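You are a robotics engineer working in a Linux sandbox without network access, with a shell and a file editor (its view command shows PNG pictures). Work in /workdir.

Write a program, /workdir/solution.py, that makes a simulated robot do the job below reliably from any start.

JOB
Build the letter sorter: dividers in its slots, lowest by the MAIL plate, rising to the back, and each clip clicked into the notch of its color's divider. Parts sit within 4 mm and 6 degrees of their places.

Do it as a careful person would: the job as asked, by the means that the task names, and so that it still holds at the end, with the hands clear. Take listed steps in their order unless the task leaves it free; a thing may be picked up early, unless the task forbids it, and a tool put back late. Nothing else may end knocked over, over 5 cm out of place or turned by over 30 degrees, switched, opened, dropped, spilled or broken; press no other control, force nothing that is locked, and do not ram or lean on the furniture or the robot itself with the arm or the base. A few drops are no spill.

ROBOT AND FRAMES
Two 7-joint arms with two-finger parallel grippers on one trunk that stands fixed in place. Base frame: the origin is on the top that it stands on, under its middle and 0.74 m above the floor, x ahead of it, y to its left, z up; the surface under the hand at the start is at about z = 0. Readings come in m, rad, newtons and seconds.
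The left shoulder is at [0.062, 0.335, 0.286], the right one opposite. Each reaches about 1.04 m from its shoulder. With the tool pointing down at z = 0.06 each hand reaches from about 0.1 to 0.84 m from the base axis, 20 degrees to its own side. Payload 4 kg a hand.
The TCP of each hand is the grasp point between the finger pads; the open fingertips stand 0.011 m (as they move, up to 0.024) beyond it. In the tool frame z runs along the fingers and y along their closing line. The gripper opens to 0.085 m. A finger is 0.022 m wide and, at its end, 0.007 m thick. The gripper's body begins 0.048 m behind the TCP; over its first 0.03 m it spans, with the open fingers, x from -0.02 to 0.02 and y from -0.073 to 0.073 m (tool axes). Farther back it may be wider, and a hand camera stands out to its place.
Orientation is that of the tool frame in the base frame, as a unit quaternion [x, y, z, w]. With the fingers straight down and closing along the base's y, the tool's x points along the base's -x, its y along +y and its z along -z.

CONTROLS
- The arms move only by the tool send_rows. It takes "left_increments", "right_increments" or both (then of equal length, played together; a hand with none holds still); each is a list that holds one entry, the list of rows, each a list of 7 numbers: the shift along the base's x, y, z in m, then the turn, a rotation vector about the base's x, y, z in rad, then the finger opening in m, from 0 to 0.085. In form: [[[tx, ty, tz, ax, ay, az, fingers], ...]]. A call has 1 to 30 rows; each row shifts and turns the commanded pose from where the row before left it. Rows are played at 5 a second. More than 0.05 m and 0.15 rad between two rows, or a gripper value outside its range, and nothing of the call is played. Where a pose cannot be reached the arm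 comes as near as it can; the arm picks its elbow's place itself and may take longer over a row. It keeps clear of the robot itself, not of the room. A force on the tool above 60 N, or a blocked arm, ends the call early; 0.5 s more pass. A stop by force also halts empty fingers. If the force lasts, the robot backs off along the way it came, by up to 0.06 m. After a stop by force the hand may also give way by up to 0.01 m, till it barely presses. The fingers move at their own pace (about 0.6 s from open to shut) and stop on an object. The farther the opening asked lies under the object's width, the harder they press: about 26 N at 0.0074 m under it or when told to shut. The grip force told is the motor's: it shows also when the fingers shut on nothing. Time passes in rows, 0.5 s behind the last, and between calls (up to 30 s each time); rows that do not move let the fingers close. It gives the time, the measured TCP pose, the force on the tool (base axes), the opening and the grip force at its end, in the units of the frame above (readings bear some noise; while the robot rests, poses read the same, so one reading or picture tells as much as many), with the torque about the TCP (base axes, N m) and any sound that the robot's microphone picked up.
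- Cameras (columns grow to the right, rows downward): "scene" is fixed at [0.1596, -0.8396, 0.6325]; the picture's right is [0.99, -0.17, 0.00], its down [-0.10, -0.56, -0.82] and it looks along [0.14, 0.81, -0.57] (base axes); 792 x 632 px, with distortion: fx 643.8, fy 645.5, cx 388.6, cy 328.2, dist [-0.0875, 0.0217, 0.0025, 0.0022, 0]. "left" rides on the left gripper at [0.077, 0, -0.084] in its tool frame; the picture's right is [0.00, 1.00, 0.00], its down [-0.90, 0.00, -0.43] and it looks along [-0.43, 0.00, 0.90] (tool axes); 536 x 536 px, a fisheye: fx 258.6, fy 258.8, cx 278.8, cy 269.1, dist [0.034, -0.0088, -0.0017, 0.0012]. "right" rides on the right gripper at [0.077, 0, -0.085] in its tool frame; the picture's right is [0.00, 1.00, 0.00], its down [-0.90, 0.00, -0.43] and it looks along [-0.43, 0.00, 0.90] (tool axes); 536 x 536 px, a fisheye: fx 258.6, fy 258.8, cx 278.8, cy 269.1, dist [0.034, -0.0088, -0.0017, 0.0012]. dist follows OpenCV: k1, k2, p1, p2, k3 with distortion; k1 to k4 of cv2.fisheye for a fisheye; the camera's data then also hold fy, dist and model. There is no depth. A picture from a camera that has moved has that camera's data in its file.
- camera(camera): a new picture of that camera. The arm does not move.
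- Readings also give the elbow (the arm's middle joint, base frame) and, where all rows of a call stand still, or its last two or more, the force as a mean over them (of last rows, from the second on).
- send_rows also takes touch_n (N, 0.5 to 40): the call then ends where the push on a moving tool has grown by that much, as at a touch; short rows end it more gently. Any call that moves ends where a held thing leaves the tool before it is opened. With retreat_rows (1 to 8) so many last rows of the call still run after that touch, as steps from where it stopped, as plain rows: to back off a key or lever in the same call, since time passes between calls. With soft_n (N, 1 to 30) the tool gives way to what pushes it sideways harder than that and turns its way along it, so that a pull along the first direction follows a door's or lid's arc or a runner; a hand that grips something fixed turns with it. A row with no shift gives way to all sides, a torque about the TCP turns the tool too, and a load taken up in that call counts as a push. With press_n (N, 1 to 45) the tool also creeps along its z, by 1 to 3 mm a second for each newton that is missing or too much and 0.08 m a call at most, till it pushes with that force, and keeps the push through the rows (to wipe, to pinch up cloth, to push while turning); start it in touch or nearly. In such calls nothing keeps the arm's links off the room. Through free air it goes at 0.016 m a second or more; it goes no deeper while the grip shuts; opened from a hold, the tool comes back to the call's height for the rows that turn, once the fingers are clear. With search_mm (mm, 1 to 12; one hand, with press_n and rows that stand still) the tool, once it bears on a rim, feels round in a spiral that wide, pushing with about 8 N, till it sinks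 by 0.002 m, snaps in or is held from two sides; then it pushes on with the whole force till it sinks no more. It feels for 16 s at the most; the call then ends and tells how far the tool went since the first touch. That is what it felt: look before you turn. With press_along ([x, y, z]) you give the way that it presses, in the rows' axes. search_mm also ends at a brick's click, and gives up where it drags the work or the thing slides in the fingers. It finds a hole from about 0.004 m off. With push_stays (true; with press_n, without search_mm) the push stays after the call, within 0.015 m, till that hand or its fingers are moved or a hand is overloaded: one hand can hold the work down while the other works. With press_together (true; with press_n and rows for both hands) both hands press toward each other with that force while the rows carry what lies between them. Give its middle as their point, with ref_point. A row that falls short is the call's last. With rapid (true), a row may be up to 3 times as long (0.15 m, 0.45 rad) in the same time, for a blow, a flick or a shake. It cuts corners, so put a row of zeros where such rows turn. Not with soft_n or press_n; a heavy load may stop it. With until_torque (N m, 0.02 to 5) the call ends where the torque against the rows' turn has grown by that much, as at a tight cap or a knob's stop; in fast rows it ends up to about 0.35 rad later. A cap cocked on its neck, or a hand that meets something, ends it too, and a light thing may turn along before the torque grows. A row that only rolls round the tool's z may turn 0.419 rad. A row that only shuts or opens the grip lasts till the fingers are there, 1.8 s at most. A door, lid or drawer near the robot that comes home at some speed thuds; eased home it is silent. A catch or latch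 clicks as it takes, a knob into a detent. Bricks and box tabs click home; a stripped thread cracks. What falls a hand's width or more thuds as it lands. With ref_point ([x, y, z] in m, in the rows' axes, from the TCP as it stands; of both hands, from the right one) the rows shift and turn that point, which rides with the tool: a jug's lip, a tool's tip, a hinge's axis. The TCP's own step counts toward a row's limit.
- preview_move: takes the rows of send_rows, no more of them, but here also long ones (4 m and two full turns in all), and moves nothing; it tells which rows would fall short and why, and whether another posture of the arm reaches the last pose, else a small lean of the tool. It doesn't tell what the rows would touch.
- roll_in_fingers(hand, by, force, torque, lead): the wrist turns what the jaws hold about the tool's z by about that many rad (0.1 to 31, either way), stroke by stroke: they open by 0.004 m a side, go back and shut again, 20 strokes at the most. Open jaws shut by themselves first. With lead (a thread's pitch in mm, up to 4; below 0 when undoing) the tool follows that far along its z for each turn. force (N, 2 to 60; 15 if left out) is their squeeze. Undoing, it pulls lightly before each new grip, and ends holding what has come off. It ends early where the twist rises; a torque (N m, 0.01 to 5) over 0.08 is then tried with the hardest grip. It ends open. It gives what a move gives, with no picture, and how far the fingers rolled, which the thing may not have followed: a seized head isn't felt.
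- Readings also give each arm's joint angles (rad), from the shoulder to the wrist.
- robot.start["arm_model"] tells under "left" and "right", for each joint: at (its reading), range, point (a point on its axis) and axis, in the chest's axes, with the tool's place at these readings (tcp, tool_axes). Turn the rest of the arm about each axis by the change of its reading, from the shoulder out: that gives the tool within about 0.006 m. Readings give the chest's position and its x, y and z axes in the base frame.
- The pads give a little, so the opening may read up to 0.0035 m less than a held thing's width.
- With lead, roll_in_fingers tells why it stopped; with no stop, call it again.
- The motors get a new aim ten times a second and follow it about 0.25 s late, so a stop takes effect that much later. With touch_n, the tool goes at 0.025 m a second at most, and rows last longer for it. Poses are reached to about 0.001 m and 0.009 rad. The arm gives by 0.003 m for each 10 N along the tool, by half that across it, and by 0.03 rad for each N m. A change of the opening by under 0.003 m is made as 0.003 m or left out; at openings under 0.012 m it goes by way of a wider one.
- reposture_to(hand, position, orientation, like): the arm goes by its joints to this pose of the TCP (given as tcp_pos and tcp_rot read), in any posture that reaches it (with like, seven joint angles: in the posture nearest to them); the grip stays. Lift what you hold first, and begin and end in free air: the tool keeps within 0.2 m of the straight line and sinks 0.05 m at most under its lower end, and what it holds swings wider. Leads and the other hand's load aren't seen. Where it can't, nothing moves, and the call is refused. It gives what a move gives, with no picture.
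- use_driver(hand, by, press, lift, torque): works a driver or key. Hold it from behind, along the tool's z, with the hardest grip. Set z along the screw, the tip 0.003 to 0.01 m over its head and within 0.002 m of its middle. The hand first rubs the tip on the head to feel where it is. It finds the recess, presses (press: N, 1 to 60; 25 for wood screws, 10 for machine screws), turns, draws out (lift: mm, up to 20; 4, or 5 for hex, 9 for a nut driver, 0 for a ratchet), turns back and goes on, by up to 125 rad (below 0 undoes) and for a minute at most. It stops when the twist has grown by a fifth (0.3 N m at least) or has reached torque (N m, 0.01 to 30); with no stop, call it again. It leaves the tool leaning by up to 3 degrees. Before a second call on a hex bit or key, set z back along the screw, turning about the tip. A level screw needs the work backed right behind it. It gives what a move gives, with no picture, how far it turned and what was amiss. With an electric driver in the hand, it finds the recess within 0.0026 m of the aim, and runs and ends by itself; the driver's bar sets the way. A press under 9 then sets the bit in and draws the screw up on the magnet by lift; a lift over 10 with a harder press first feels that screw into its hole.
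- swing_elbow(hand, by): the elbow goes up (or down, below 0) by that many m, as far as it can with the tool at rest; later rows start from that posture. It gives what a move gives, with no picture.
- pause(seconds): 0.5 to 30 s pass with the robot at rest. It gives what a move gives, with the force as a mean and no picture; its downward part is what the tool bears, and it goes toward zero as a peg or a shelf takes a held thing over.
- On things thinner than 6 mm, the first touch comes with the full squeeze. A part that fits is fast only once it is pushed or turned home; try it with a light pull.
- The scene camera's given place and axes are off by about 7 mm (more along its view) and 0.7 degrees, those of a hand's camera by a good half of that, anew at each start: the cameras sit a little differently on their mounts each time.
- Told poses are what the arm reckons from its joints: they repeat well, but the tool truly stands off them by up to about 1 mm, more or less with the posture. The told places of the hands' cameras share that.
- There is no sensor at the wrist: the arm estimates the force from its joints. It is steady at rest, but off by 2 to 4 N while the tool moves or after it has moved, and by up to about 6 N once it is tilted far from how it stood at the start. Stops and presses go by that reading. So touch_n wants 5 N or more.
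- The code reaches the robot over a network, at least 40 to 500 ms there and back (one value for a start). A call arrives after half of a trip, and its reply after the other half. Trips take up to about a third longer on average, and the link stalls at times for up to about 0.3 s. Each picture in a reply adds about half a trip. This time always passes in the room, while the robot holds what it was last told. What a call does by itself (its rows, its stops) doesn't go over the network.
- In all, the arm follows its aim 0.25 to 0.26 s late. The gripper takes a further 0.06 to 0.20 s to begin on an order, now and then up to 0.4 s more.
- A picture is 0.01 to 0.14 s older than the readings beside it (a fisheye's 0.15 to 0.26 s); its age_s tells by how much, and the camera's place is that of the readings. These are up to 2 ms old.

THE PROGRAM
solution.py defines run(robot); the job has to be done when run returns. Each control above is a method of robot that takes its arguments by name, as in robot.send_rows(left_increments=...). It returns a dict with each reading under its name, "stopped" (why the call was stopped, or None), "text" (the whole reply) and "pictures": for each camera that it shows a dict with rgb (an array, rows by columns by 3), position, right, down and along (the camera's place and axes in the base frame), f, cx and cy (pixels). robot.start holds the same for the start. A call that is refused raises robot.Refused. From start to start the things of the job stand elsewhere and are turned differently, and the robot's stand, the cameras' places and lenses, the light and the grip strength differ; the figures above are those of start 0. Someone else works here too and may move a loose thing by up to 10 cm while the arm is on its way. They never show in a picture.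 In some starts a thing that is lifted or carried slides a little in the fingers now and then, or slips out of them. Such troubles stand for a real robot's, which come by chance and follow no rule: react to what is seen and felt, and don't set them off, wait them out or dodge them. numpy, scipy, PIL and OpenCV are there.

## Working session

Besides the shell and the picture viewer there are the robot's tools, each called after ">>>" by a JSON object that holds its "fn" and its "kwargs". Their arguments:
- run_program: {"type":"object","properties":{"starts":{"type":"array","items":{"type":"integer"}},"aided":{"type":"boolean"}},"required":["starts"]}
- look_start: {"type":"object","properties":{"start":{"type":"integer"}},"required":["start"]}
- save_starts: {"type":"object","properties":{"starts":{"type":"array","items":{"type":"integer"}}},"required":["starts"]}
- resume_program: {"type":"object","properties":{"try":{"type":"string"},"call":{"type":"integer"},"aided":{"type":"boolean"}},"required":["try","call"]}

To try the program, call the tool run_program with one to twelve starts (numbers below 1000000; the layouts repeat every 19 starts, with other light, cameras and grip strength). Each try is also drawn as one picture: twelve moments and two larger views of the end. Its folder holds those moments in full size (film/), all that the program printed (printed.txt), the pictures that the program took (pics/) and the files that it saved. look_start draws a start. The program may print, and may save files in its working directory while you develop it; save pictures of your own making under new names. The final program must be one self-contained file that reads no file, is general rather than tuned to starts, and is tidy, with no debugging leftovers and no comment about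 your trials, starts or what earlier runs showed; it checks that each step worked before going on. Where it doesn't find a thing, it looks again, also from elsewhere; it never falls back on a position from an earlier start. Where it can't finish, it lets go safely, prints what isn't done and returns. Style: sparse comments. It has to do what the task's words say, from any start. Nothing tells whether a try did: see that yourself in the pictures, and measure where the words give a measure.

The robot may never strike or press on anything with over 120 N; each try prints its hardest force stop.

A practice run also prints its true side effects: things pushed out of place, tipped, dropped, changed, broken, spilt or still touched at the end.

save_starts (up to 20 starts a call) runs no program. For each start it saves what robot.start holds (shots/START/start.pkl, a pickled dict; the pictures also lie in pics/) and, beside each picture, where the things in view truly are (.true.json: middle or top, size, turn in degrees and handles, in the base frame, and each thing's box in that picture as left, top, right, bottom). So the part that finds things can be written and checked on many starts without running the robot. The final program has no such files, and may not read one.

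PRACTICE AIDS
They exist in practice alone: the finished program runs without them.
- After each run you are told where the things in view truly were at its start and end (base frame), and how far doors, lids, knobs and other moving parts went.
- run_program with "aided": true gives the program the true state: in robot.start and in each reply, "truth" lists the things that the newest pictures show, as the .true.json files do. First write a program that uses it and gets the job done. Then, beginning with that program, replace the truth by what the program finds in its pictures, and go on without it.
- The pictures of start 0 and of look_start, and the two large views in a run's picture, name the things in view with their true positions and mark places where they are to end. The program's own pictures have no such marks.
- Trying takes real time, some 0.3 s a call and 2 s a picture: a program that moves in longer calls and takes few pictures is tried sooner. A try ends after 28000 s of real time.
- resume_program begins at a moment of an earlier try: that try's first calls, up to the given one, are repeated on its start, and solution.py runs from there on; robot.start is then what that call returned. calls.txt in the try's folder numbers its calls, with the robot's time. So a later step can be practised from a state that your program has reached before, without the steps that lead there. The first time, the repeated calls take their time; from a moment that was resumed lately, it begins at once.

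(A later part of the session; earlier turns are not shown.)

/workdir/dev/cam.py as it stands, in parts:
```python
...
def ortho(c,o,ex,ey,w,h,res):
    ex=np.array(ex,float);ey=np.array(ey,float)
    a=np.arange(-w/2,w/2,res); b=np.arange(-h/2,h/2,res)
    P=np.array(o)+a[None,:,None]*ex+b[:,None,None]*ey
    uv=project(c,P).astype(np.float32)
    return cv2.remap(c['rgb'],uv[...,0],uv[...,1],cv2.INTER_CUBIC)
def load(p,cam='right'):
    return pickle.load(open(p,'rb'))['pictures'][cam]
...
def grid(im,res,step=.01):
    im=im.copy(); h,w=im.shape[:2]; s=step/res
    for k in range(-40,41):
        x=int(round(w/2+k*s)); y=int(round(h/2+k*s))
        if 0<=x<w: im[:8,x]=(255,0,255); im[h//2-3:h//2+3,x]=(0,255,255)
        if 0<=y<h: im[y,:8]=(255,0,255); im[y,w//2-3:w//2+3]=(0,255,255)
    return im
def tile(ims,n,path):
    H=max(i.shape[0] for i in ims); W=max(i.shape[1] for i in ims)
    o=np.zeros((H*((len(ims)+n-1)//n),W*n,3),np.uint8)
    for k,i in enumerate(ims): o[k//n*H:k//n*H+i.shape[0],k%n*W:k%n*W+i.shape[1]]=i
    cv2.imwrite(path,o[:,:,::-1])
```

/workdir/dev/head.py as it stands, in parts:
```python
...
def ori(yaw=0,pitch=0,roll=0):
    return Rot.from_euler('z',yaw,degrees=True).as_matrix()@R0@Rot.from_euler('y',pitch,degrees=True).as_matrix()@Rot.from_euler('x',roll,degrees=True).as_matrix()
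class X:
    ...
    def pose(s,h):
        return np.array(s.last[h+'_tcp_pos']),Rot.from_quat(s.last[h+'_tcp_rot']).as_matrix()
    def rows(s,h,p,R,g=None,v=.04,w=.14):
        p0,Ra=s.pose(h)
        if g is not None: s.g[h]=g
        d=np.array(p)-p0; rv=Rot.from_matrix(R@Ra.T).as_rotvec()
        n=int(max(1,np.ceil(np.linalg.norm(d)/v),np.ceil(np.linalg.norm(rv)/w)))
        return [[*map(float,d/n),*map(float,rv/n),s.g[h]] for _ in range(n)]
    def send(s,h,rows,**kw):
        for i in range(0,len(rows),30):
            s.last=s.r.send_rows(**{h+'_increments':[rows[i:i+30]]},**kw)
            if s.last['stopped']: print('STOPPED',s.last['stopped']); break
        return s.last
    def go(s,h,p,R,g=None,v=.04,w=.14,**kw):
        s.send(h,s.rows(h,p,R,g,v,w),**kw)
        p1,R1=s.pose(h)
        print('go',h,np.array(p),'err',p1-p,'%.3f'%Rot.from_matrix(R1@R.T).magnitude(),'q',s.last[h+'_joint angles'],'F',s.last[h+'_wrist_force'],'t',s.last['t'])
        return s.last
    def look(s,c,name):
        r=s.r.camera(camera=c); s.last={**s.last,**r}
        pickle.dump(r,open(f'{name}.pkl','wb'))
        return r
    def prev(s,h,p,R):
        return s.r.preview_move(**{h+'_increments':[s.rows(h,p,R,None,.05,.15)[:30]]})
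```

View /workdir/tmp/a.png

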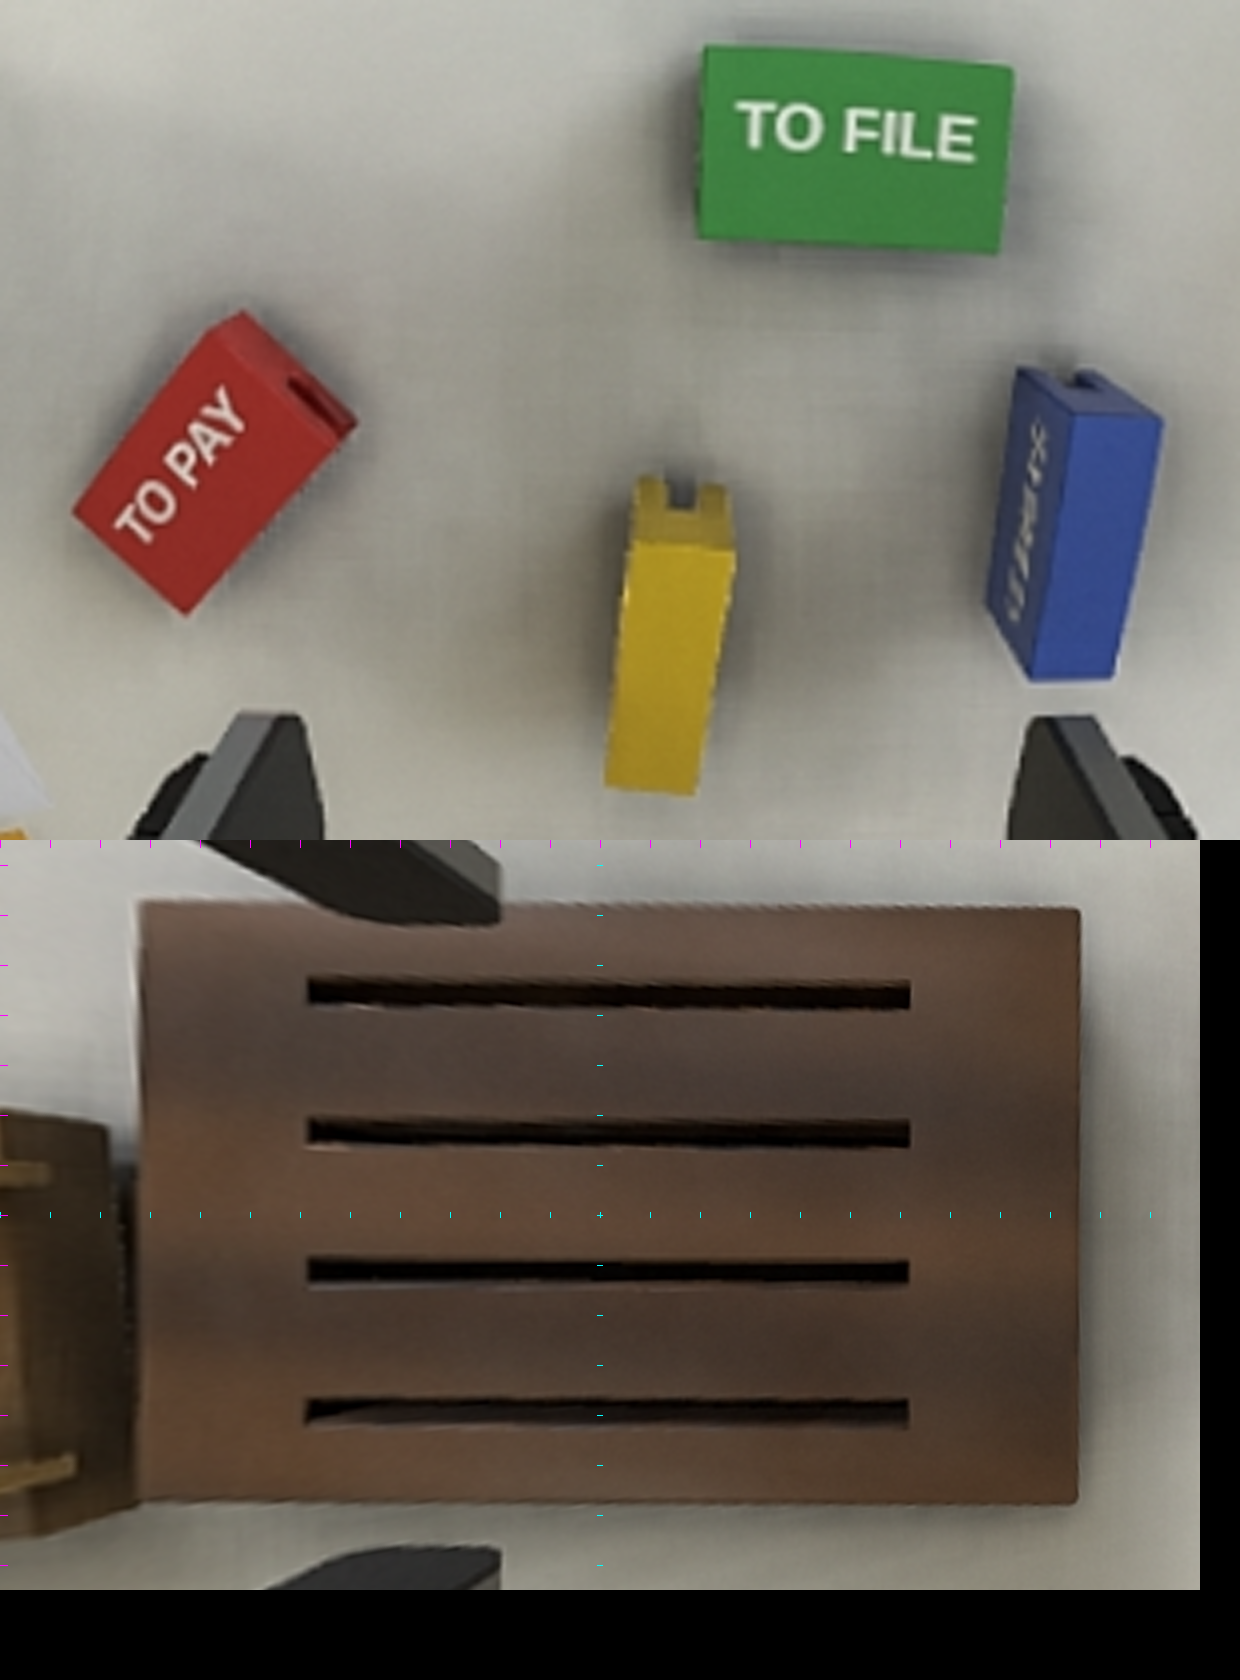

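```bash
cd /workdir; cat dev/head.py > solution.py; cat >> solution.py <<'EOF'
def run(robot):
    x=X(robot)
    x.go('left',[.55,.35,.35],ori(0))
    x.go('right',[.33,-.1,.25],ori(-90))
    k=0
    for p,o in [((.262,.09,.2),ori(-90)),((.262,.07,.07),ori(-90)),((.262,.09,.2),ori(-45)),((.30,.09,.2),ori(0)),((.262,.11,.16),ori(80)),((.262,.1,.2),ori(0)),((.25,.09,.17),ori(-90,20)),((.25,.05,.17),ori(-90,0,-20))]:
        x.go('right',p,o); x.look('right',f'b{k}'); k+=1
    x.go('right',[.25,.2,.22],ori(-90),g=.02)
    for g in (.02,.085):
        x.g['right']=g
        for p in [(.15,.33,.08),(.14,.33,.08),(.15,.28,.08),(.15,.25,.08),(.15,.33,.2)]:
            print(g,p,x.prev('right',p,ori(-90))['text'])
    x.g['right']=.03
    x.go('right',[.324,-.105,.2],ori(-85))
    x.look('right','c0')
    x.go('right',[.324,-.105,.103],ori(-85),v=.02)
    for d in [(.0003,0,0),(.0003,0,0),(.0003,0,0),(-.0003,0,0),(-.0003,0,0),(-.0003,0,0),(0,0,0)]:
        r=x.send('right',[[*d,0,0,0,.03]]); print(d,r['right_tcp_pos'],r['right_tcp_rot'],r['t'])
    x.look('right','c1')
    r=x.send('right',[[0,0,0,0,0,0,0]]*2); x.g['right']=0; print(r['right_gripper_width'],r['right_gripper_force'],r['right_wrist_force'])
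    x.look('right','c2')
    for i in range(4):
        r=x.send('right',[[0,0,.003,0,0,0,0]]*2);print(r['right_tcp_pos'],r['right_wrist_force'],r['text'][-200:] if 'sound' in r['text'] else '')
    x.go('right',[.324,-.105,.27],ori(-85),v=.02)
    x.go('right',[.33,0,.27],ori(-90),v=.02)
    x.look('right','c3')
    x.go('left',[.55,.1,.25],ori(180-20,0)) if 0 else None
    Rl=ori(0)
    # camera of the left hand looks along -x
    Rl=np.array([[0,0,-1.],[0,1,0],[1,0,0]]).T
    Rl=np.column_stack([[0,0,1.],[0,1,0],[-1,0,0]])
    Rl=Rl@Rot.from_euler('y',25.5,degrees=True).as_matrix()
    Rl=ori(180,-40)
    print(Rl)
    for p in [(.46,0.02,.19)]:
        try:
            r=robot.reposture_to(hand='left',position=list(p),orientation=list(Rot.from_matrix(Rl).as_quat())); x.last=r; print(r['text'])
        except robot.Refused as e: print('REF',e)
    x.look('left','d0'); x.look('scene','d1')
EOF
python3 -c "
exec(open('dev/head.py').read()); print(ori(180,-40)); print(ori(180,40))"
```

```text
[[ 0.766  -0.     -0.6428]
 [-0.     -1.      0.    ]
 [-0.6428  0.     -0.766 ]]
[[ 0.766  -0.      0.6428]
 [-0.     -1.     -0.    ]
 [ 0.6428  0.     -0.766 ]]
```

```bash
cd /workdir; python3 - <<'EOF'
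s=open('solution.py').read()
s=s.replace("for p in [(.46,0.02,.19)]:","for p in [(.45,0.02,.26)]:")
s+='''    x.go('right',[.33,0,.2],ori(-90),v=.02); x.look('left','d2')
    x.go('right',[.33,0,.16],ori(-90),v=.02); x.look('left','d3')
    x.go('right',[.30,0,.16],ori(0),v=.02); x.look('left','d4')
'''
open('solution.py','w').write(s)
EOF
```

```text
(no output)
```

>>> {"fn": "run_program", "kwargs": {"starts": [9], "aided": true}}

```text
start 9: the program ran to its end; ended at 53 s after 58 calls; force stops 0; side effects: ls divider blue is still touched; picture: runs/004_start9/film.png
truly, at the start (base frame, m): red striped divider middle [0.264, -0.111, 0.038], turned -85.0 degrees; yellow striped divider middle [0.215, 0.305, 0.046], turned -90.0 degrees; green striped divider middle [0.275, 0.305, 0.054], turned -90.0 degrees; blue striped divider middle [0.324, -0.105, 0.062], turned -85.0 degrees; red label clip middle [0.351, -0.299, 0.007], turned 33.0 degrees; yellow label clip middle [0.287, -0.262, 0.013], turned -107.0 degrees; green label clip middle [0.251, -0.326, 0.007], turned -11.0 degrees; blue label clip middle [0.226, -0.27, 0.013], turned -100.0 degrees; button of the rear black pen middle [0.467, -0.334, 0.121], slid to -0.0 (shut 0.0, open 0.006); teal marker cap middle [0.447, -0.328, 0.117], turned -164.0 degrees; button of the blue pen middle [0.473, -0.374, 0.121], slid to -0.0 (shut 0.0, open 0.006); button of the front black pen middle [0.402, -0.379, 0.127], slid to -0.0 (shut 0.0, open 0.006); green highlighter cap middle [0.411, -0.345, 0.107], turned -163.0 degrees; button of the side black pen middle [0.447, -0.397, 0.12], slid to -0.0 (shut 0.0, open 0.006); black pen middle [0.419, -0.354, 0.063], turned 170.0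 degrees; black pen middle [0.447, -0.364, 0.06], turned 144.0 degrees
truly, at the end (base frame, m): red striped divider middle [0.264, -0.111, 0.038], turned -85.0 degrees; yellow striped divider middle [0.215, 0.305, 0.046], turned -90.0 degrees; green striped divider middle [0.275, 0.305, 0.054], turned -90.0 degrees; blue striped divider middle [0.302, 0.001, 0.118], turned 0.0 degrees; red label clip middle [0.351, -0.299, 0.007], turned 33.0 degrees; yellow label clip middle [0.287, -0.262, 0.013], turned -107.0 degrees; green label clip middle [0.251, -0.326, 0.007], turned -11.0 degrees; blue label clip middle [0.226, -0.27, 0.013], turned -100.0 degrees; letter sorter base middle [0.262, 0.09, 0.012], turned -90.0 degrees; divider holder middle [0.294, -0.108, 0.01], turned -85.0 degrees; stapled course notes middle [0.523, -0.08, 0.005], turned -88.0 degrees; stapled loan statement middle [0.535, -0.066, 0.005], turned -92.0 degrees; bank notice envelope middle [0.541, -0.108, 0.02], turned 179.0 degrees; lab results envelope middle [0.567, -0.111, 0.008], turned -2.0 degrees; library notice envelope middle [0.581, -0.108, 0.011], turned 1.0 degrees; manila envelope middle [0.58, -0.103, 0.003], turned -86.0 degrees
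truly, parts that move: button of the rear black pen slides from 0 (shut) to 6 (open) mm: -0 at the start, -0 to -0 on the way, -0 at the end; button of the blue pen slides from 0 (shut) to 6 (open) mm: -0 at the start, -0 to -0 on the way, -0 at the end; button of the front black pen slides from 0 (shut) to 6 (open) mm: -0 at the start, -0 to -0 on the way, -0 at the end; button of the side black pen slides from 0 (shut) to 6 (open) mm: -0 at the start, -0 to -0 on the way, -0 at the end
nd would fall short: row 4 (row 4: the arm would meet the other arm; short by 0.019 m and 0.0 rad; no clear posture reaches the last pose from here; it does with the tool turned by [0.0, 0.262, 0.0] rad about the base axes)
0.085 (0.15, 0.25, 0.08) right hand would fall short: row 4 (row 4: the arm would meet the other arm; short by 0.017 m and 0.0 rad; no clear posture reaches the last pose from here; it does with the tool turned by [0.0, 0.262, 0.0] rad about the base axes)
0.085 (0.15, 0.33, 0.2) right hand would fall short: row 3, 4 (row 3: the arm would meet the other arm; short by 0.022 m and 0.0 rad; no clear posture reaches the last pose from here)
go right [ 0.324 -0.105  0.2  ] err [0.0003 0.0002 0.0006] 0.003 q [0.012, 0.347, -0.883, 1.958, 0.321, 0.979, 0.611] F [-1.9, 1.1, -1.3] t 29.3
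go right [ 0.324 -0.105  0.103] err [-0.0009  0.0002 -0.0003] 0.005 q [0.188, 0.522, -0.705, 2.11, 0.538, 0.693, 0.405] F [-0.8, 2.3, -1.7] t 31.1
(0.0003, 0, 0) [0.324, -0.1046, 0.103] [0.675, 0.738, 0.0, 0.002] 31.9
(0.0003, 0, 0) [0.3239, -0.1047, 0.1033] [0.675, 0.738, 0.0, 0.002] 32.7
(0.0003, 0, 0) [0.3247, -0.1047, 0.1032] [0.675, 0.738, 0.0, 0.002] 33.5
(-0.0003, 0, 0) [0.3237, -0.1047, 0.1031] [0.675, 0.738, 0.0, 0.002] 34.3
(-0.0003, 0, 0) [0.3239, -0.1047, 0.1031] [0.675, 0.738, 0.0, 0.002] 35.1
(-0.0003, 0, 0) [0.3238, -0.1047, 0.1031] [0.675, 0.738, 0.0, 0.002] 36.0
(0, 0, 0) [0.3238, -0.1047, 0.1031] [0.675, 0.738, 0.0, 0.002] 36.8
0.0039 32.1 [-1.8, 0.2, -2.5]
[0.3236, -0.1049, 0.1088] [-0.4, 0.7, -3.6] 
[0.3235, -0.105, 0.1148] [-0.5, 1.9, -2.4] 
[0.3235, -0.1046, 0.1214] [-0.6, -0.4, -2.8] 
[0.3233, -0.1049, 0.127] [-1.9, 1.3, 1.0] 
go right [ 0.324 -0.105  0.27 ] err [0.0005 0.     0.0004] 0.003 q [-0.073, 0.248, -0.944, 1.812, 0.213, 1.192, 0.723] F [-0.9, -1.0, -2.6] t 44.8
go right [0.33 0.   0.27] err [-0.0002  0.0002 -0.0004] 0.003 q [0.305, 0.442, -0.853, 1.581, 0.344, 1.276, 0.361] F [0.8, 0.1, -0.5] t 46.6
[[ 0.766  -0.     -0.6428]
 [-0.     -1.      0.    ]
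 [-0.6428  0.     -0.766 ]]
REF it found no way there; nothing moved
go right [0.33 0.   0.2 ] err [-0.0002 -0.0002  0.0002] 0.006 q [0.328, 0.52, -0.822, 1.721, 0.426, 1.087, 0.288] F [0.3, 2.1, -1.8] t 48.7
go right [0.33 0.   0.16] err [ 0.      0.     -0.0005] 0.006 q [0.363, 0.576, -0.775, 1.78, 0.475, 0.983, 0.236] F [0.9, 0.4, -2.7] t 50.1
go right [0.3  0.   0.16] err [0.001  0.0003 0.    ] 0.006 q [0.201, 0.737, -1.192, 1.834, 0.766, 1.122, 1.463] F [0.2, 2.1, 0.4] t 53.2
```

```bash
cd /workdir; head -22 runs/004_start9/printed.txt | cut -c1-190; cd dev; python3 -c "
from cam import *
d='../runs/004_start9/'
tile([load(d+'c0.pkl')['rgb'],load(d+'c1.pkl')['rgb'],load(d+'c3.pkl')['rgb'],load(d+'d0.pkl','left')['rgb'],load(d+'d3.pkl','left')['rgb'],load(d+'d1.pkl','scene')['rgb'][50:586,128:664]],3,'../tmp/a.png')
"
```

```text
go left [0.55 0.35 0.35] err [-0.0002  0.0001  0.0004] 0.002 q [-0.264, 0.461, -0.387, 1.155, 0.169, 1.555, 3.054] F [-0.1, -0.8, 0.8] t 3.0
go right [ 0.33 -0.1   0.25] err [-0.0003  0.0001 -0.0006] 0.006 q [-0.051, 0.311, -0.963, 1.834, 0.281, 1.147, 0.562] F [-0.5, 0.7, -1.0] t 6.0
go right [0.262 0.09  0.2  ] err [-0.0004  0.0002  0.0007] 0.005 q [0.607, 0.613, -0.831, 1.585, 0.48, 1.157, 0.031] F [-0.6, 0.0, -1.6] t 7.9
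go right [0.262 0.07  0.07 ] err [-0.0002  0.0001 -0.0005] 0.005 q [0.661, 0.761, -0.681, 1.808, 0.641, 0.805, -0.094] F [-1.6, 0.7, 0.5] t 9.5
go right [0.262 0.09  0.2  ] err [ 0.0005 -0.0007  0.0014] 0.007 q [0.52, 0.691, -1.028, 1.581, 0.623, 1.227, 0.688] F [-2.0, 1.1, -3.1] t 11.5
go right [0.3  0.09 0.2 ] err [-0.0002  0.0005 -0.0008] 0.004 q [0.419, 0.829, -1.21, 1.515, 0.787, 1.346, 1.438] F [-2.6, -0.7, -0.5] t 13.6
go right [0.262 0.11  0.16 ] err [-0.0007  0.0006  0.    ] 0.000 q [0.469, 1.049, -1.436, 1.573, 1.045, 1.452, 2.567] F [-2.1, -2.2, -1.0] t 16.6
go right [0.262 0.1   0.2  ] err [ 0.0017 -0.0003  0.    ] 0.002 q [0.48, 0.813, -1.211, 1.545, 0.775, 1.332, 1.361] F [-0.8, 0.2, -2.7] t 19.4
go right [0.25 0.09 0.17] err [ 0.0004 -0.0003 -0.0006] 0.005 q [0.38, 0.508, -0.887, 1.984, 0.482, 0.534, 0.054] F [1.2, 1.4, -1.9] t 22.7
go right [0.25 0.05 0.17] err [-0.0007 -0.0002  0.0009] 0.002 q [0.922, 0.459, -0.586, 1.915, 0.759, 0.949, -0.374] F [0.5, 1.4, -1.0] t 24.3
go right [0.25 0.2  0.22] err [ 0.0001  0.     -0.0008] 0.002 q [0.888, 0.777, -0.714, 1.161, 0.487, 1.37, 0.023] F [-0.6, 1.2, -0.7] t 25.9
0.02 (0.15, 0.33, 0.08) right hand would fall short: row 4, 5 (row 4: the arm would meet the other arm; short by 0.022 m and 0.0 rad; no clear posture reaches the last pose from here)
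0.02 (0.14, 0.33, 0.08) right hand would fall short: row 4, 5 (row 4: the arm would meet the other arm; short by 0.038 m and 0.0 rad; no clear posture reaches the last pose from here)
0.02 (0.15, 0.28, 0.08) right hand would fall short: row 4 (row 4: the arm would meet the other arm; short by 0.019 m and 0.0 rad; no clear posture reaches the last pose from here; it does w
0.02 (0.15, 0.25, 0.08) right hand would fall short: row 4 (row 4: the arm would meet the other arm; short by 0.017 m and 0.0 rad; no clear posture reaches the last pose from here; it does w
0.02 (0.15, 0.33, 0.2) right hand would fall short: row 3, 4 (row 3: the arm would meet the other arm; short by 0.022 m and 0.0 rad; no clear posture reaches the last pose from here)
0.085 (0.15, 0.33, 0.08) right hand would fall short: row 4, 5 (row 4: the arm would meet the other arm; short by 0.022 m and 0.0 rad; no clear posture reaches the last pose from here)
0.085 (0.14, 0.33, 0.08) right hand would fall short: row 4, 5 (row 4: the arm would meet the other arm; short by 0.038 m and 0.0 rad; no clear posture reaches the last pose from here)
0.085 (0.15, 0.28, 0.08) right hand would fall short: row 4 (row 4: the arm would meet the other arm; short by 0.019 m and 0.0 rad; no clear posture reaches the last pose from here; it does 
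0.085 (0.15, 0.25, 0.08) right hand would fall short: row 4 (row 4: the arm would meet the other arm; short by 0.017 m and 0.0 rad; no clear posture reaches the last pose from here; it does 
0.085 (0.15, 0.33, 0.2) right hand would fall short: row 3, 4 (row 3: the arm would meet the other arm; short by 0.022 m and 0.0 rad; no clear posture reaches the last pose from here)
go right [ 0.324 -0.105  0.2  ] err [0.0003 0.0002 0.0006] 0.003 q [0.012, 0.347, -0.883, 1.958, 0.321, 0.979, 0.611] F [-1.9, 1.1, -1.3] t 29.3
```

View /workdir/tmp/a.png

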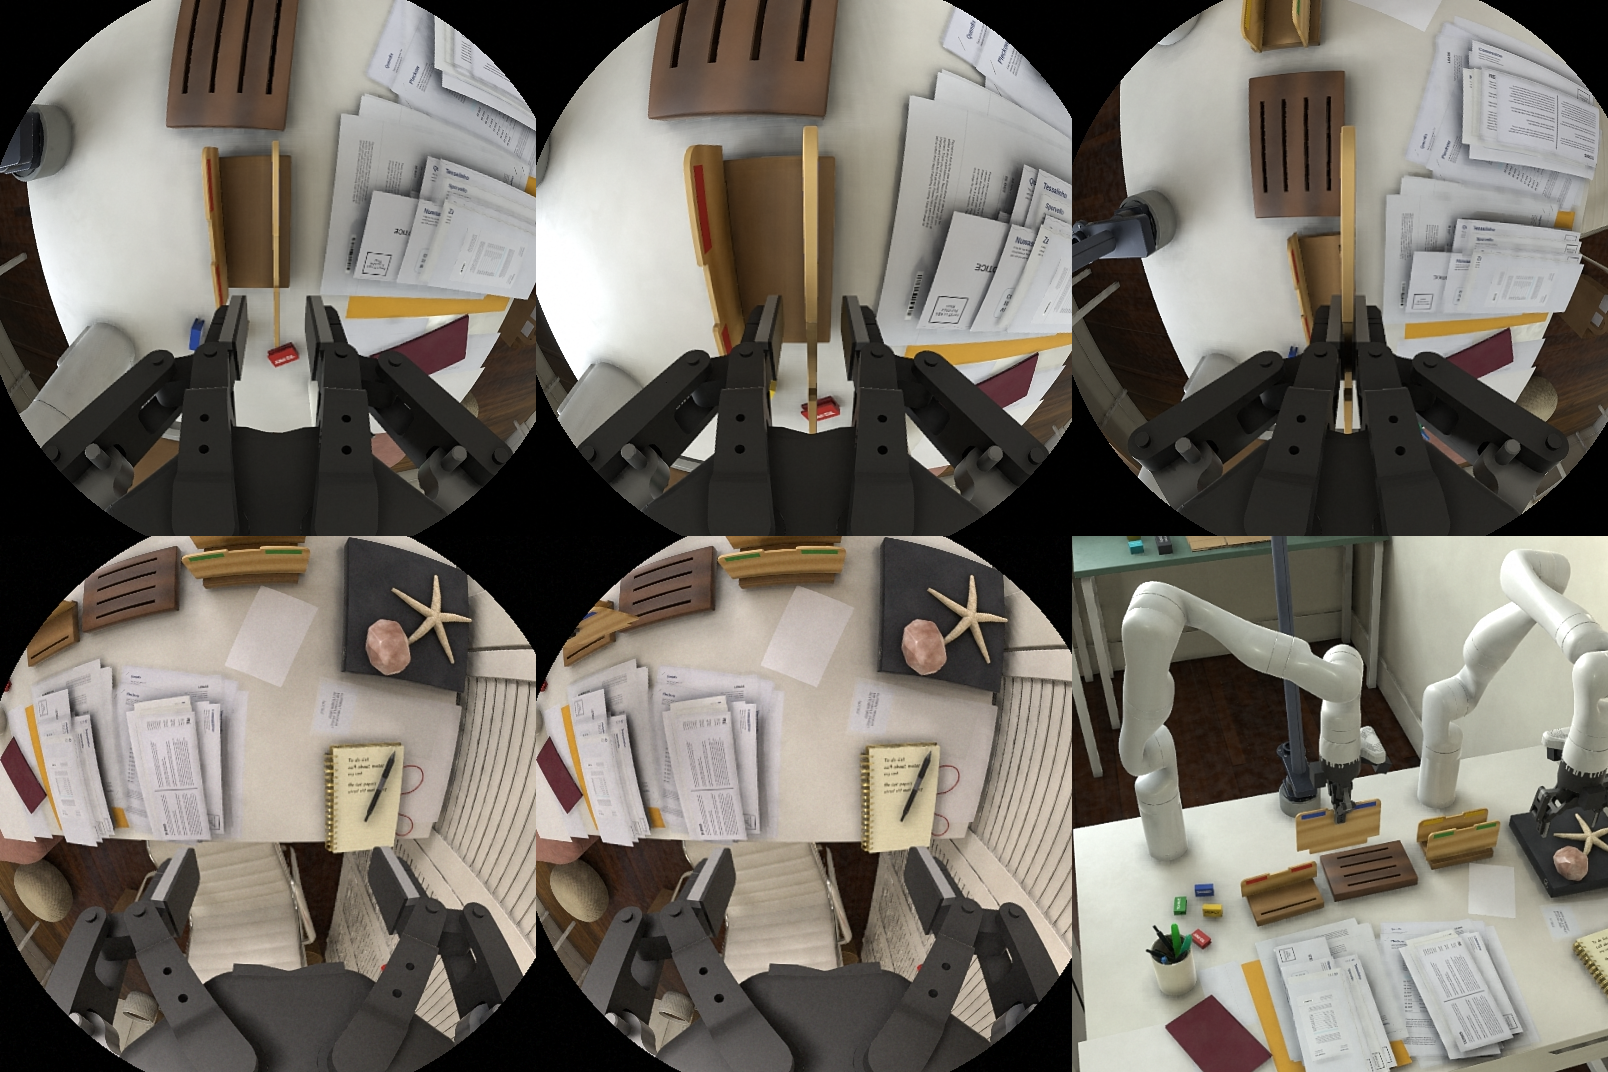

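```bash
cd /workdir/dev; python3 -c "
from cam import *
from scipy.spatial.transform import Rotation as Rot
ims=[]
for i,h,ex in [(0,'right',(1,0,0)),(5,'right',(1,0,0)),(4,'left',(0,1,0))]:
    s=pickle.load(open(f'../shots/{i}/start.pkl','rb'))
    c=s['pictures']['scene']; p=np.array(s[h+'_tcp_pos'])
    im=ortho(c,p+(0,0,.1),ex,(0,0,-1),.24,.3,.00045)
    im=(255*(im/255.)**.6).astype(np.uint8)
    ims.append(grid(im,.00045)); print(c['position']-p)
s=pickle.load(open('../runs/004_start9/d1.pkl','rb'))
c=s['pictures']['scene']
im=ortho(c,(.33,0,.27),(0,1,0),(0,0,-1),.24,.3,.00045); ims.append(grid(im,.00045))
tile(ims,2,'../tmp/a.png')
"
```

```text
[-0.2894 -0.4077  0.3473]
[-0.2367 -0.3884  0.3553]
[ 0.467  -0.1648  0.4283]
```

View /workdir/tmp/a.png

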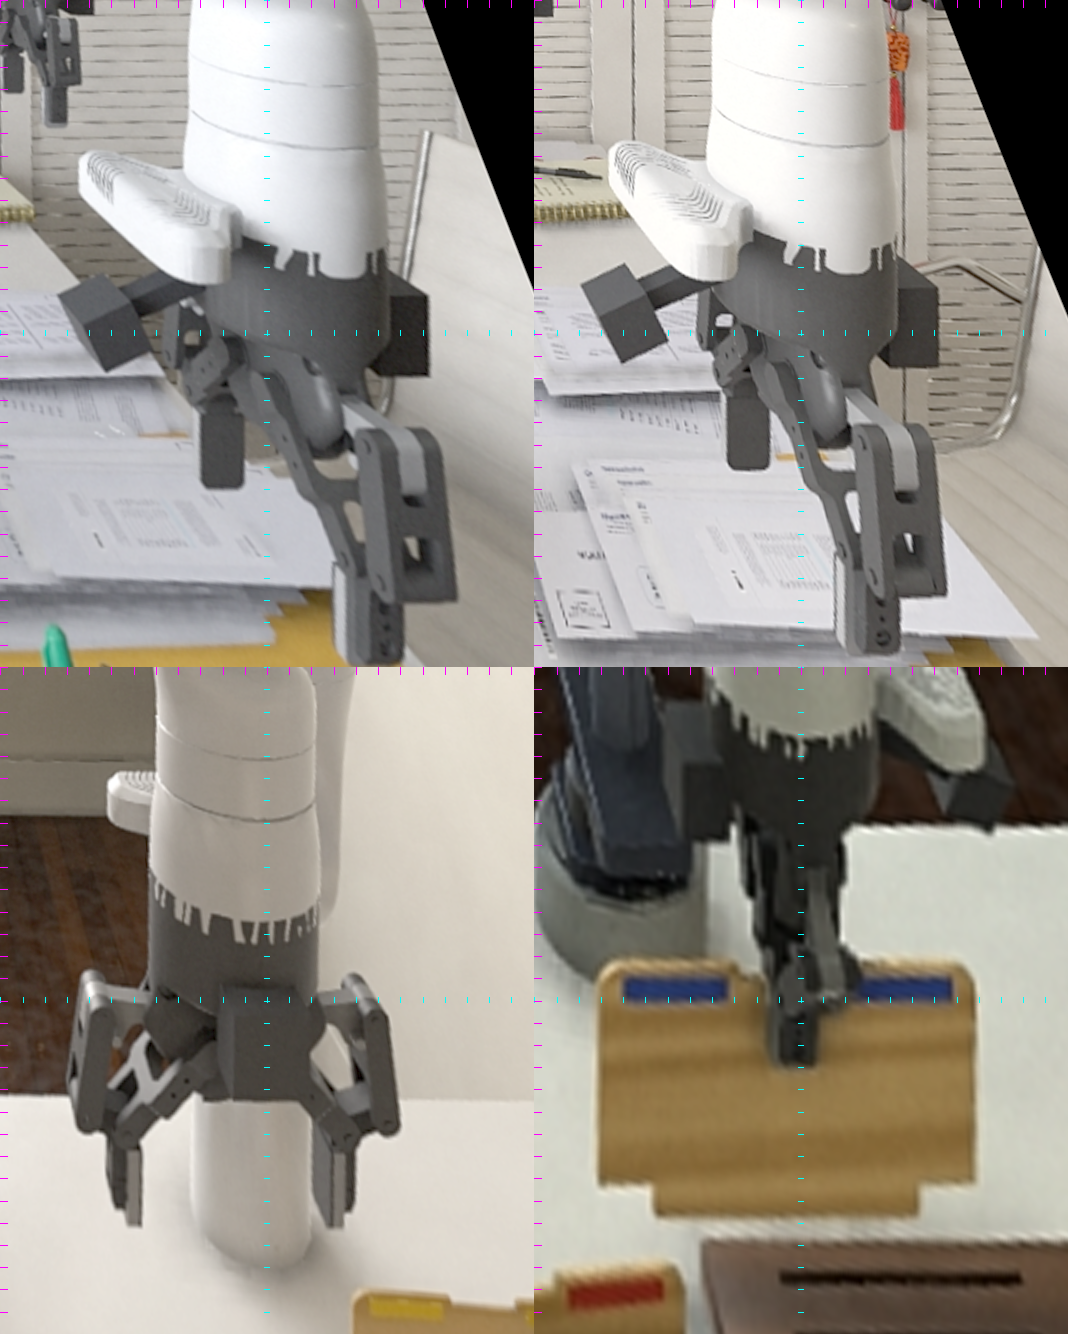

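```bash
cd /workdir/dev; cat > kin.py <<'EOF'
import numpy as np
from scipy.spatial.transform import Rotation as Rot
def turn(axis, angle):
    return Rot.from_rotvec(np.multiply.outer(angle, np.asarray(axis, float))).as_matrix()
class Arm:
    def __init__(self, model, chest):
        self.at = np.array(model["at"]); self.range = np.array(model["range"])
        self.points = np.array(model["point"]) + chest
        self.axes = np.array(model["axis"]); self.axes /= np.linalg.norm(self.axes, axis=1)[:, None]
        self.tcp = np.array(model["tcp"]) + chest
        self.tool = np.array(model["tool_axes"]).T
    def forward(self, q):
        n = len(q)
        R = np.tile(np.eye(3), (n, 1, 1)); t = np.zeros((n, 3))
        pts, axes = [], []
        for j in range(7):
            p = R @ self.points[j] + t
            pts.append(p); axes.append(R @ self.axes[j])
            R = R @ turn(self.axes[j], q[:, j] - self.at[j])
            t = p - R @ self.points[j]
        return np.stack(pts, 1), np.stack(axes, 1), R @ self.tcp + t, R @ self.tool
    def inverse(self, p, R, q, steps=40):
        q = np.array(q, float)
        lo, hi = self.range.T
        for _ in range(steps):
            pts, axes, tp, tR = self.forward(q)
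            e = np.hstack([p - tp, 0.3 * Rot.from_matrix(R @ tR.transpose(0, 2, 1)).as_rotvec()])
            J = np.concatenate([np.cross(axes, tp[:, None] - pts), 0.3 * axes], 2)
            dq = (J @ np.linalg.solve(J.transpose(0, 2, 1) @ J + 1e-4 * np.eye(6), e[..., None]))[..., 0]
            dq /= np.maximum(1, np.abs(dq).max(1) / 0.5)[:, None]
            q = q + dq
            q[:, ::2] = (q[:, ::2] + np.pi) % (2 * np.pi) - np.pi
            q[:,1::2] = np.clip(q[:,1::2], lo[1::2], hi[1::2])
        return q, np.linalg.norm(e, axis=1)
EOF
python3 -c "
from kin import *
import pickle
exec(open('head.py').read())
s=pickle.load(open('../shots/9/start.pkl','rb'))
A={h:Arm(s['arm_model'][h],np.array(s['chest position'])) for h in ('left','right')}
for h in A:
    pts,ax,p,R=A[h].forward(np.zeros((1,7))); print(h,pts[0],ax[0],p,R[0],sep='\n')
print(A['right'].forward(np.array([[0.922, 0.459, -0.586, 1.915, 0.759, 0.949, -0.374]]))[2:],ori(-90,0,-20))
seeds=np.array([[0,.5,a,1.5,0,1.2,0] for a in (-1.2,-.6,0,.6,1.2)])
for p,R in [((.45,.02,.26),ori(180,-40)),((.42,.09,.12),ori(180,-25)),((.47,.09,.16),ori(0,45))]:
    q,e=A['left'].inverse(np.array(p),R,seeds); print(np.c_[q,e])
"
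```

```text
left
[[0.0599 0.3301 0.1575]
 [0.0599 0.3354 0.2858]
 [0.0599 0.3419 0.4963]
 [0.0598 0.3355 0.7066]
 [0.0598 0.3291 0.915 ]
 [0.0599 0.3289 1.0209]
 [0.0598 0.3288 1.1883]]
[[ 0.      0.     -1.    ]
 [-0.      1.      0.    ]
 [-0.0001  0.      1.    ]
 [-0.      1.     -0.    ]
 [-0.0001  0.      1.    ]
 [-0.0001  1.     -0.    ]
 [-0.0002  0.      1.    ]]
[[0.0598 0.3288 1.3304]]
[[-1.      0.0001 -0.0002]
 [-0.0001 -1.      0.    ]
 [-0.0002  0.      1.    ]]
right
[[ 0.0599 -0.3299  0.1575]
 [ 0.0599 -0.3353  0.2858]
 [ 0.0599 -0.3417  0.4963]
 [ 0.06   -0.3353  0.7066]
 [ 0.0599 -0.3288  0.915 ]
 [ 0.06   -0.3287  1.0209]
 [ 0.06   -0.3285  1.1883]]
[[ 0.      0.      1.    ]
 [-0.      1.      0.    ]
 [-0.0001 -0.     -1.    ]
 [-0.0001  1.     -0.    ]
 [-0.0001 -0.0001 -1.    ]
 [-0.0001  1.     -0.0001]
 [-0.     -0.0001 -1.    ]]
[[ 0.06   -0.3286  1.3304]]
[[-1.      0.0001  0.    ]
 [-0.0001 -1.      0.0001]
 [ 0.      0.0001  1.    ]]
(array([[0.2498, 0.0499, 0.1708]]), array([[[-0.0002,  0.9399,  0.3413],
        [ 1.    ,  0.0007, -0.0013],
        [-0.0015,  0.3413, -0.9399]]])) [[-0.      0.9397  0.342 ]
 [ 1.      0.      0.    ]
 [ 0.      0.342  -0.9397]]
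[[ 0.3345  1.0458 -0.5768  0.6247  0.0214  2.042  -0.7818  0.0199]
 [ 0.3679  1.0254 -0.4319  0.628  -0.0762  2.042  -0.7282  0.0207]
 [ 0.4214  1.004  -0.2219  0.6323 -0.2144  2.042  -0.6523  0.0255]
 [ 0.4796  0.9928 -0.0092  0.6354 -0.3517  2.042  -0.578   0.0348]
 [ 0.5217  0.9917  0.1419  0.6359 -0.4485  2.042  -0.5273  0.0443]]
[[ 0.1455  0.8554 -0.5679  1.4193  0.1745  1.3319 -0.6946  0.    ]
 [ 0.2485  0.8105 -0.367   1.4243  0.0385  1.3202 -0.5747  0.    ]
 [ 0.3899  0.7781 -0.1103  1.4314 -0.1243  1.3267 -0.4298  0.    ]
 [ 0.595   0.7775  0.2502  1.4416 -0.3382  1.3714 -0.2379  0.    ]
 [ 0.8249  0.8479  0.6789  1.4527 -0.584   1.4817 -0.0173  0.    ]]
[[ 0.0633  1.3448 -1.264   0.7649  0.592   2.042   2.2142  0.008 ]
 [ 0.0767  1.3032 -1.1314  0.7663  0.4947  2.0315  2.2711  0.    ]
 [ 0.5054  1.1135  0.4315  0.8031 -0.5506  2.042   2.9386  0.0077]
 [ 0.5304  1.1226  0.5114  0.8045 -0.6011  2.042   2.9695  0.016 ]
 [ 0.5415  1.1275  0.5478  0.8048 -0.6242  2.042   2.9834  0.0201]]
```

```bash
cd /workdir; cat dev/head.py dev/kin.py > solution.py; cat >> solution.py <<'EOF'
def run(robot):
    x=X(robot)
    A={h:Arm(robot.start['arm_model'][h],np.array(robot.start['chest position'])) for h in ('left','right')}
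    def rep(h,p,R,q3=0):
        q,e=A[h].inverse(np.array(p),R,np.array([[0,.5,q3,1.5,0,1.2,0]]))
        try:
            t=x.last['t']
            r=robot.reposture_to(hand=h,position=list(p),orientation=list(Rot.from_matrix(R).as_quat()),like=list(q[0])); x.last=r
            print('rep',q[0],e,r[h+'_joint angles'],r[h+'_tcp_pos'],r['t']-t)
        except robot.Refused as e: print('REF',e)
    x.go('left',[.55,.35,.35],ori(0))
    x.go('right',[.324,-.105,.25],ori(-85),g=.03)
    def show(r):
        p,R=x.pose('right'); print((p-[.324,-.105,.25])*1e3,Rot.from_matrix(R@ori(-85).T).as_rotvec()*1e3,r['t'])
    for i in range(8): show(x.send('right',[[(-1)**i*.00005,0,0,0,0,0,.03]]))
    print('steps')
    for i in range(10): show(x.send('right',[[.0002,0,0,0,0,0,.03]]))
    print('rot')
    for i in range(6): show(x.send('right',[[0,0,0,0,0,.002,.03]]))
    print('updown')
    for i in range(6): show(x.send('right',[[0,0,(-1)**i*.01,0,0,0,.03]]))
    print('updown slow')
    for i in range(6): show(x.send('right',[[0,0,(-1)**i*.001,0,0,0,.03]]*10))
    print('correct')
    for i in range(6): show(x.send('right',x.rows('right',[.324,-.105,.25],ori(-85))))
    x.go('right',[.324,-.105,.11],ori(-85),v=.02)
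    x.send('right',[[0,0,0,0,0,0,0]]*2); x.g['right']=0
    x.go('right',[.324,-.105,.25],ori(-85),v=.02)
    x.go('right',[.30,.09,.2],ori(-90),v=.02)
    x.g['left']=0
    x.go('left',[.5,.2,.25],ori(0))
    rep('left',(.46,.12,.16),ori(180,-25))
    x.look('left','d0')
    x.go('right',[.30,.09,.14],ori(-90),v=.02); x.look('left','d1')
    x.go('left',[.44,.17,.10],ori(180,-25)); x.look('left','d2')
    rep('left',(.47,.15,.17),ori(90,0,0))
    x.go('left',(.45,.15,.15),ori(90,0,-40)); x.look('left','d3')
    x.go('left',(.47,.15,.15),ori(90,0,-40)); 
    x.go('left',(.47,.15,.15),ori(90,0,40)); x.look('left','d4')
    x.go('left',(.55,.3,.25),ori(90))
    x.go('right',[.30,.0,.3],ori(-90),v=.02)
    x.look('scene','d5')
EOF
python3 -c "
exec(open('dev/head.py').read()); print(ori(90,0,40))"
```

```text
[[-0.     -0.766   0.6428]
 [-1.      0.     -0.    ]
 [ 0.     -0.6428 -0.766 ]]
```

```bash
cd /workdir; python3 - <<'EOF'
s=open('solution.py').read()
s=s.replace("""    x.go('left',(.47,.15,.15),ori(90,0,-40)); 
    x.go('left',(.47,.15,.15),ori(90,0,40)); x.look('left','d4')
""","""    x.go('left',(.41,.16,.09),ori(90,0,-40)); x.look('left','d4')
    x.go('left',(.47,.15,.2),ori(90,0,-20))
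""")
open('solution.py','w').write(s)
EOF
```

```text
(no output)
```

>>> {"fn": "run_program", "kwargs": {"starts": [9]}}

```text
start 9: the program ran to its end; ended at 88 s after 64 calls; force stops 0; side effects: ls divider blue is still touched; picture: runs/005_start9/film.png
truly, at the start (base frame, m): red striped divider middle [0.264, -0.111, 0.038], turned -85.0 degrees; yellow striped divider middle [0.215, 0.305, 0.046], turned -90.0 degrees; green striped divider middle [0.275, 0.305, 0.054], turned -90.0 degrees; blue striped divider middle [0.324, -0.105, 0.062], turned -85.0 degrees; red label clip middle [0.351, -0.299, 0.007], turned 33.0 degrees; yellow label clip middle [0.287, -0.262, 0.013], turned -107.0 degrees; green label clip middle [0.251, -0.326, 0.007], turned -11.0 degrees; blue label clip middle [0.226, -0.27, 0.013], turned -100.0 degrees; button of the rear black pen middle [0.467, -0.334, 0.121], slid to -0.0 (shut 0.0, open 0.006); teal marker cap middle [0.447, -0.328, 0.117], turned -164.0 degrees; button of the blue pen middle [0.473, -0.374, 0.121], slid to -0.0 (shut 0.0, open 0.006); button of the front black pen middle [0.402, -0.379, 0.127], slid to -0.0 (shut 0.0, open 0.006); green highlighter cap middle [0.411, -0.345, 0.107], turned -163.0 degrees; button of the side black pen middle [0.447, -0.397, 0.12], slid to -0.0 (shut 0.0, open 0.006); black pen middle [0.419, -0.354, 0.063], turned 170.0 degrees; black pen middle [0.447, -0.364, 0.06], turned 144.0 degrees
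truly, at the end (base frame, m): red striped divider middle [0.264, -0.111, 0.038], turned -85.0 degrees; yellow striped divider middle [0.215, 0.305, 0.046], turned -90.0 degrees; green striped divider middle [0.275, 0.305, 0.054], turned -90.0 degrees; blue striped divider middle [0.3, 0.0, 0.251], turned -90.0 degrees; red label clip middle [0.351, -0.299, 0.007], turned 33.0 degrees; yellow label clip middle [0.287, -0.262, 0.013], turned -107.0 degrees; green label clip middle [0.251, -0.326, 0.007], turned -11.0 degrees; blue label clip middle [0.226, -0.27, 0.013], turned -100.0 degrees; phone bill envelope middle [0.609, 0.196, 0.017], turned -3.0 degrees; rent notice envelope middle [0.607, 0.184, 0.015], turned 0.0 degrees; car tax envelope middle [0.61, 0.203, 0.005], turned -5.0 degrees; folded receipt middle [0.598, 0.161, 0.022], turned 0.0 degrees; folded reminder middle [0.608, 0.16, 0.025], turned -1.0 degrees; water bill envelope middle [0.596, 0.155, 0.021], turned 1.0 degrees; appeal envelope middle [0.622, 0.162, 0.023], turned 1.0 degrees; folded terms middle [0.633, 0.162, 0.026], turned -178.0 degrees
truly, parts that move: button of the rear black pen slides from 0 (shut) to 6 (open) mm: -0 at the start, -0 to -0 on the way, -0 at the end; button of the blue pen slides from 0 (shut) to 6 (open) mm: -0 at the start, -0 to -0 on the way, -0 at the end; button of the front black pen slides from 0 (shut) to 6 (open) mm: -0 at the start, -0 to -0 on the way, -0 at the end; button of the side black pen slides from 0 (shut) to 6 (open) mm: -0 at the start, -0 to -0 on the way, -0 at the end
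33 4.6716] 28.5
[ 1.2 -0.8  0.2] [0.     0.     7.4962] 29.3
updown slow
[ 1.1 -0.1  9.9] [0.     0.     7.4962] 31.9
[ 1.4 -0.8  0.1] [0.     0.     7.4962] 34.5
[ 1.6 -0.4 10.2] [0.     0.     7.4962] 37.2
[ 1.6 -0.5  0.3] [0.     0.     7.4962] 39.8
[ 1.6 -0.3 10.1] [0.     0.     7.4962] 42.4
[ 1.1 -0.6  0.3] [0.     0.     7.4962] 45.0
correct
[ 0.2 -0.2  0.2] [0.     0.     7.4962] 45.8
[ 0.3 -0.3  0.2] [ 0.      0.     -0.9789] 46.6
[-0.6  1.2 -1. ] [ 0.      0.     -0.9789] 47.4
[ 0.2 -0.4  0.3] [ 0.      0.     -0.9789] 48.2
[ 0.2 -0.4  0.2] [ 0.      0.     -0.9789] 49.0
[ 0.2 -0.4  0.2] [ 0.      0.     -0.9789] 49.9
go right [ 0.324 -0.105  0.11 ] err [-0.0007  0.0008 -0.0006] 0.001 q [0.136, 0.529, -0.777, 2.098, 0.56, 0.73, 0.38] F [-0.5, -0.4, -0.5] t 52.2
go right [ 0.324 -0.105  0.25 ] err [-0.0003  0.0002 -0.0002] 0.003 q [-0.099, 0.297, -1.007, 1.857, 0.274, 1.138, 0.651] F [-1.7, 1.0, -1.3] t 55.6
go right [0.3  0.09 0.2 ] err [-0.0004 -0.0004  0.    ] 0.005 q [0.564, 0.644, -0.817, 1.527, 0.496, 1.182, 0.103] F [-0.7, 0.5, -2.6] t 58.6
go left [0.5  0.2  0.25] err [ 0.0005  0.0008 -0.0002] 0.006 q [-0.012, 0.443, -0.44, 1.527, 0.195, 1.213, 2.679] F [-1.0, -0.6, 0.5] t 60.9
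rep [ 0.3285  0.775  -0.0875  1.2844 -0.106   1.4884 -0.3731] [0.] [0.332, 0.777, -0.082, 1.283, -0.106, 1.492, -0.37] [0.4595, 0.1202, 0.1597] 10.399999999999999
go right [0.3  0.09 0.14] err [ 0.0002  0.0005 -0.0006] 0.004 q [0.595, 0.721, -0.759, 1.606, 0.555, 1.044, 0.056] F [1.4, 1.0, -1.0] t 72.8
go left [0.44 0.17 0.1 ] err [0.0009 0.0001 0.0004] 0.004 q [0.258, 0.787, -0.072, 1.489, -0.087, 1.286, -0.281] F [-0.3, -1.7, 1.0] t 74.2
rep [ 0.1361  0.5102 -0.4043  1.7027  0.2339  0.9767  0.9448] [0.] [0.131, 0.51, -0.408, 1.703, 0.232, 0.976, 0.942] [0.4698, 0.1501, 0.17] 4.5
go left [0.45 0.15 0.15] err [-0.0002  0.0004  0.0002] 0.008 q [0.106, 0.977, -0.426, 1.119, 0.058, 1.733, 1.094] F [-0.5, -1.5, 0.8] t 80.4
go left [0.41 0.16 0.09] err [ 0.0003 -0.0002 -0.0003] 0.008 q [0.084, 0.993, -0.421, 1.339, 0.072, 1.517, 1.103] F [-1.3, -1.2, 0.7] t 81.6
go left [0.47 0.15 0.2 ] err [-0.0005  0.0001  0.0002] 0.010 q [0.093, 0.705, -0.438, 1.318, 0.113, 1.482, 1.063] F [-1.0, -1.0, -0.3] t 83.2
go left [0.55 0.3  0.25] err [0.0005 0.0001 0.    ] 0.005 q [-0.19, 0.513, -0.408, 1.408, 0.211, 1.262, 1.335] F [-1.7, -1.8, 0.4] t 85.0
go right [0.3 0.  0.3] err [0.0001 0.0005 0.0008] 0.003 q [0.286, 0.391, -0.939, 1.562, 0.321, 1.351, 0.314] F [-0.3, 1.7, -0.8] t 87.6
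```

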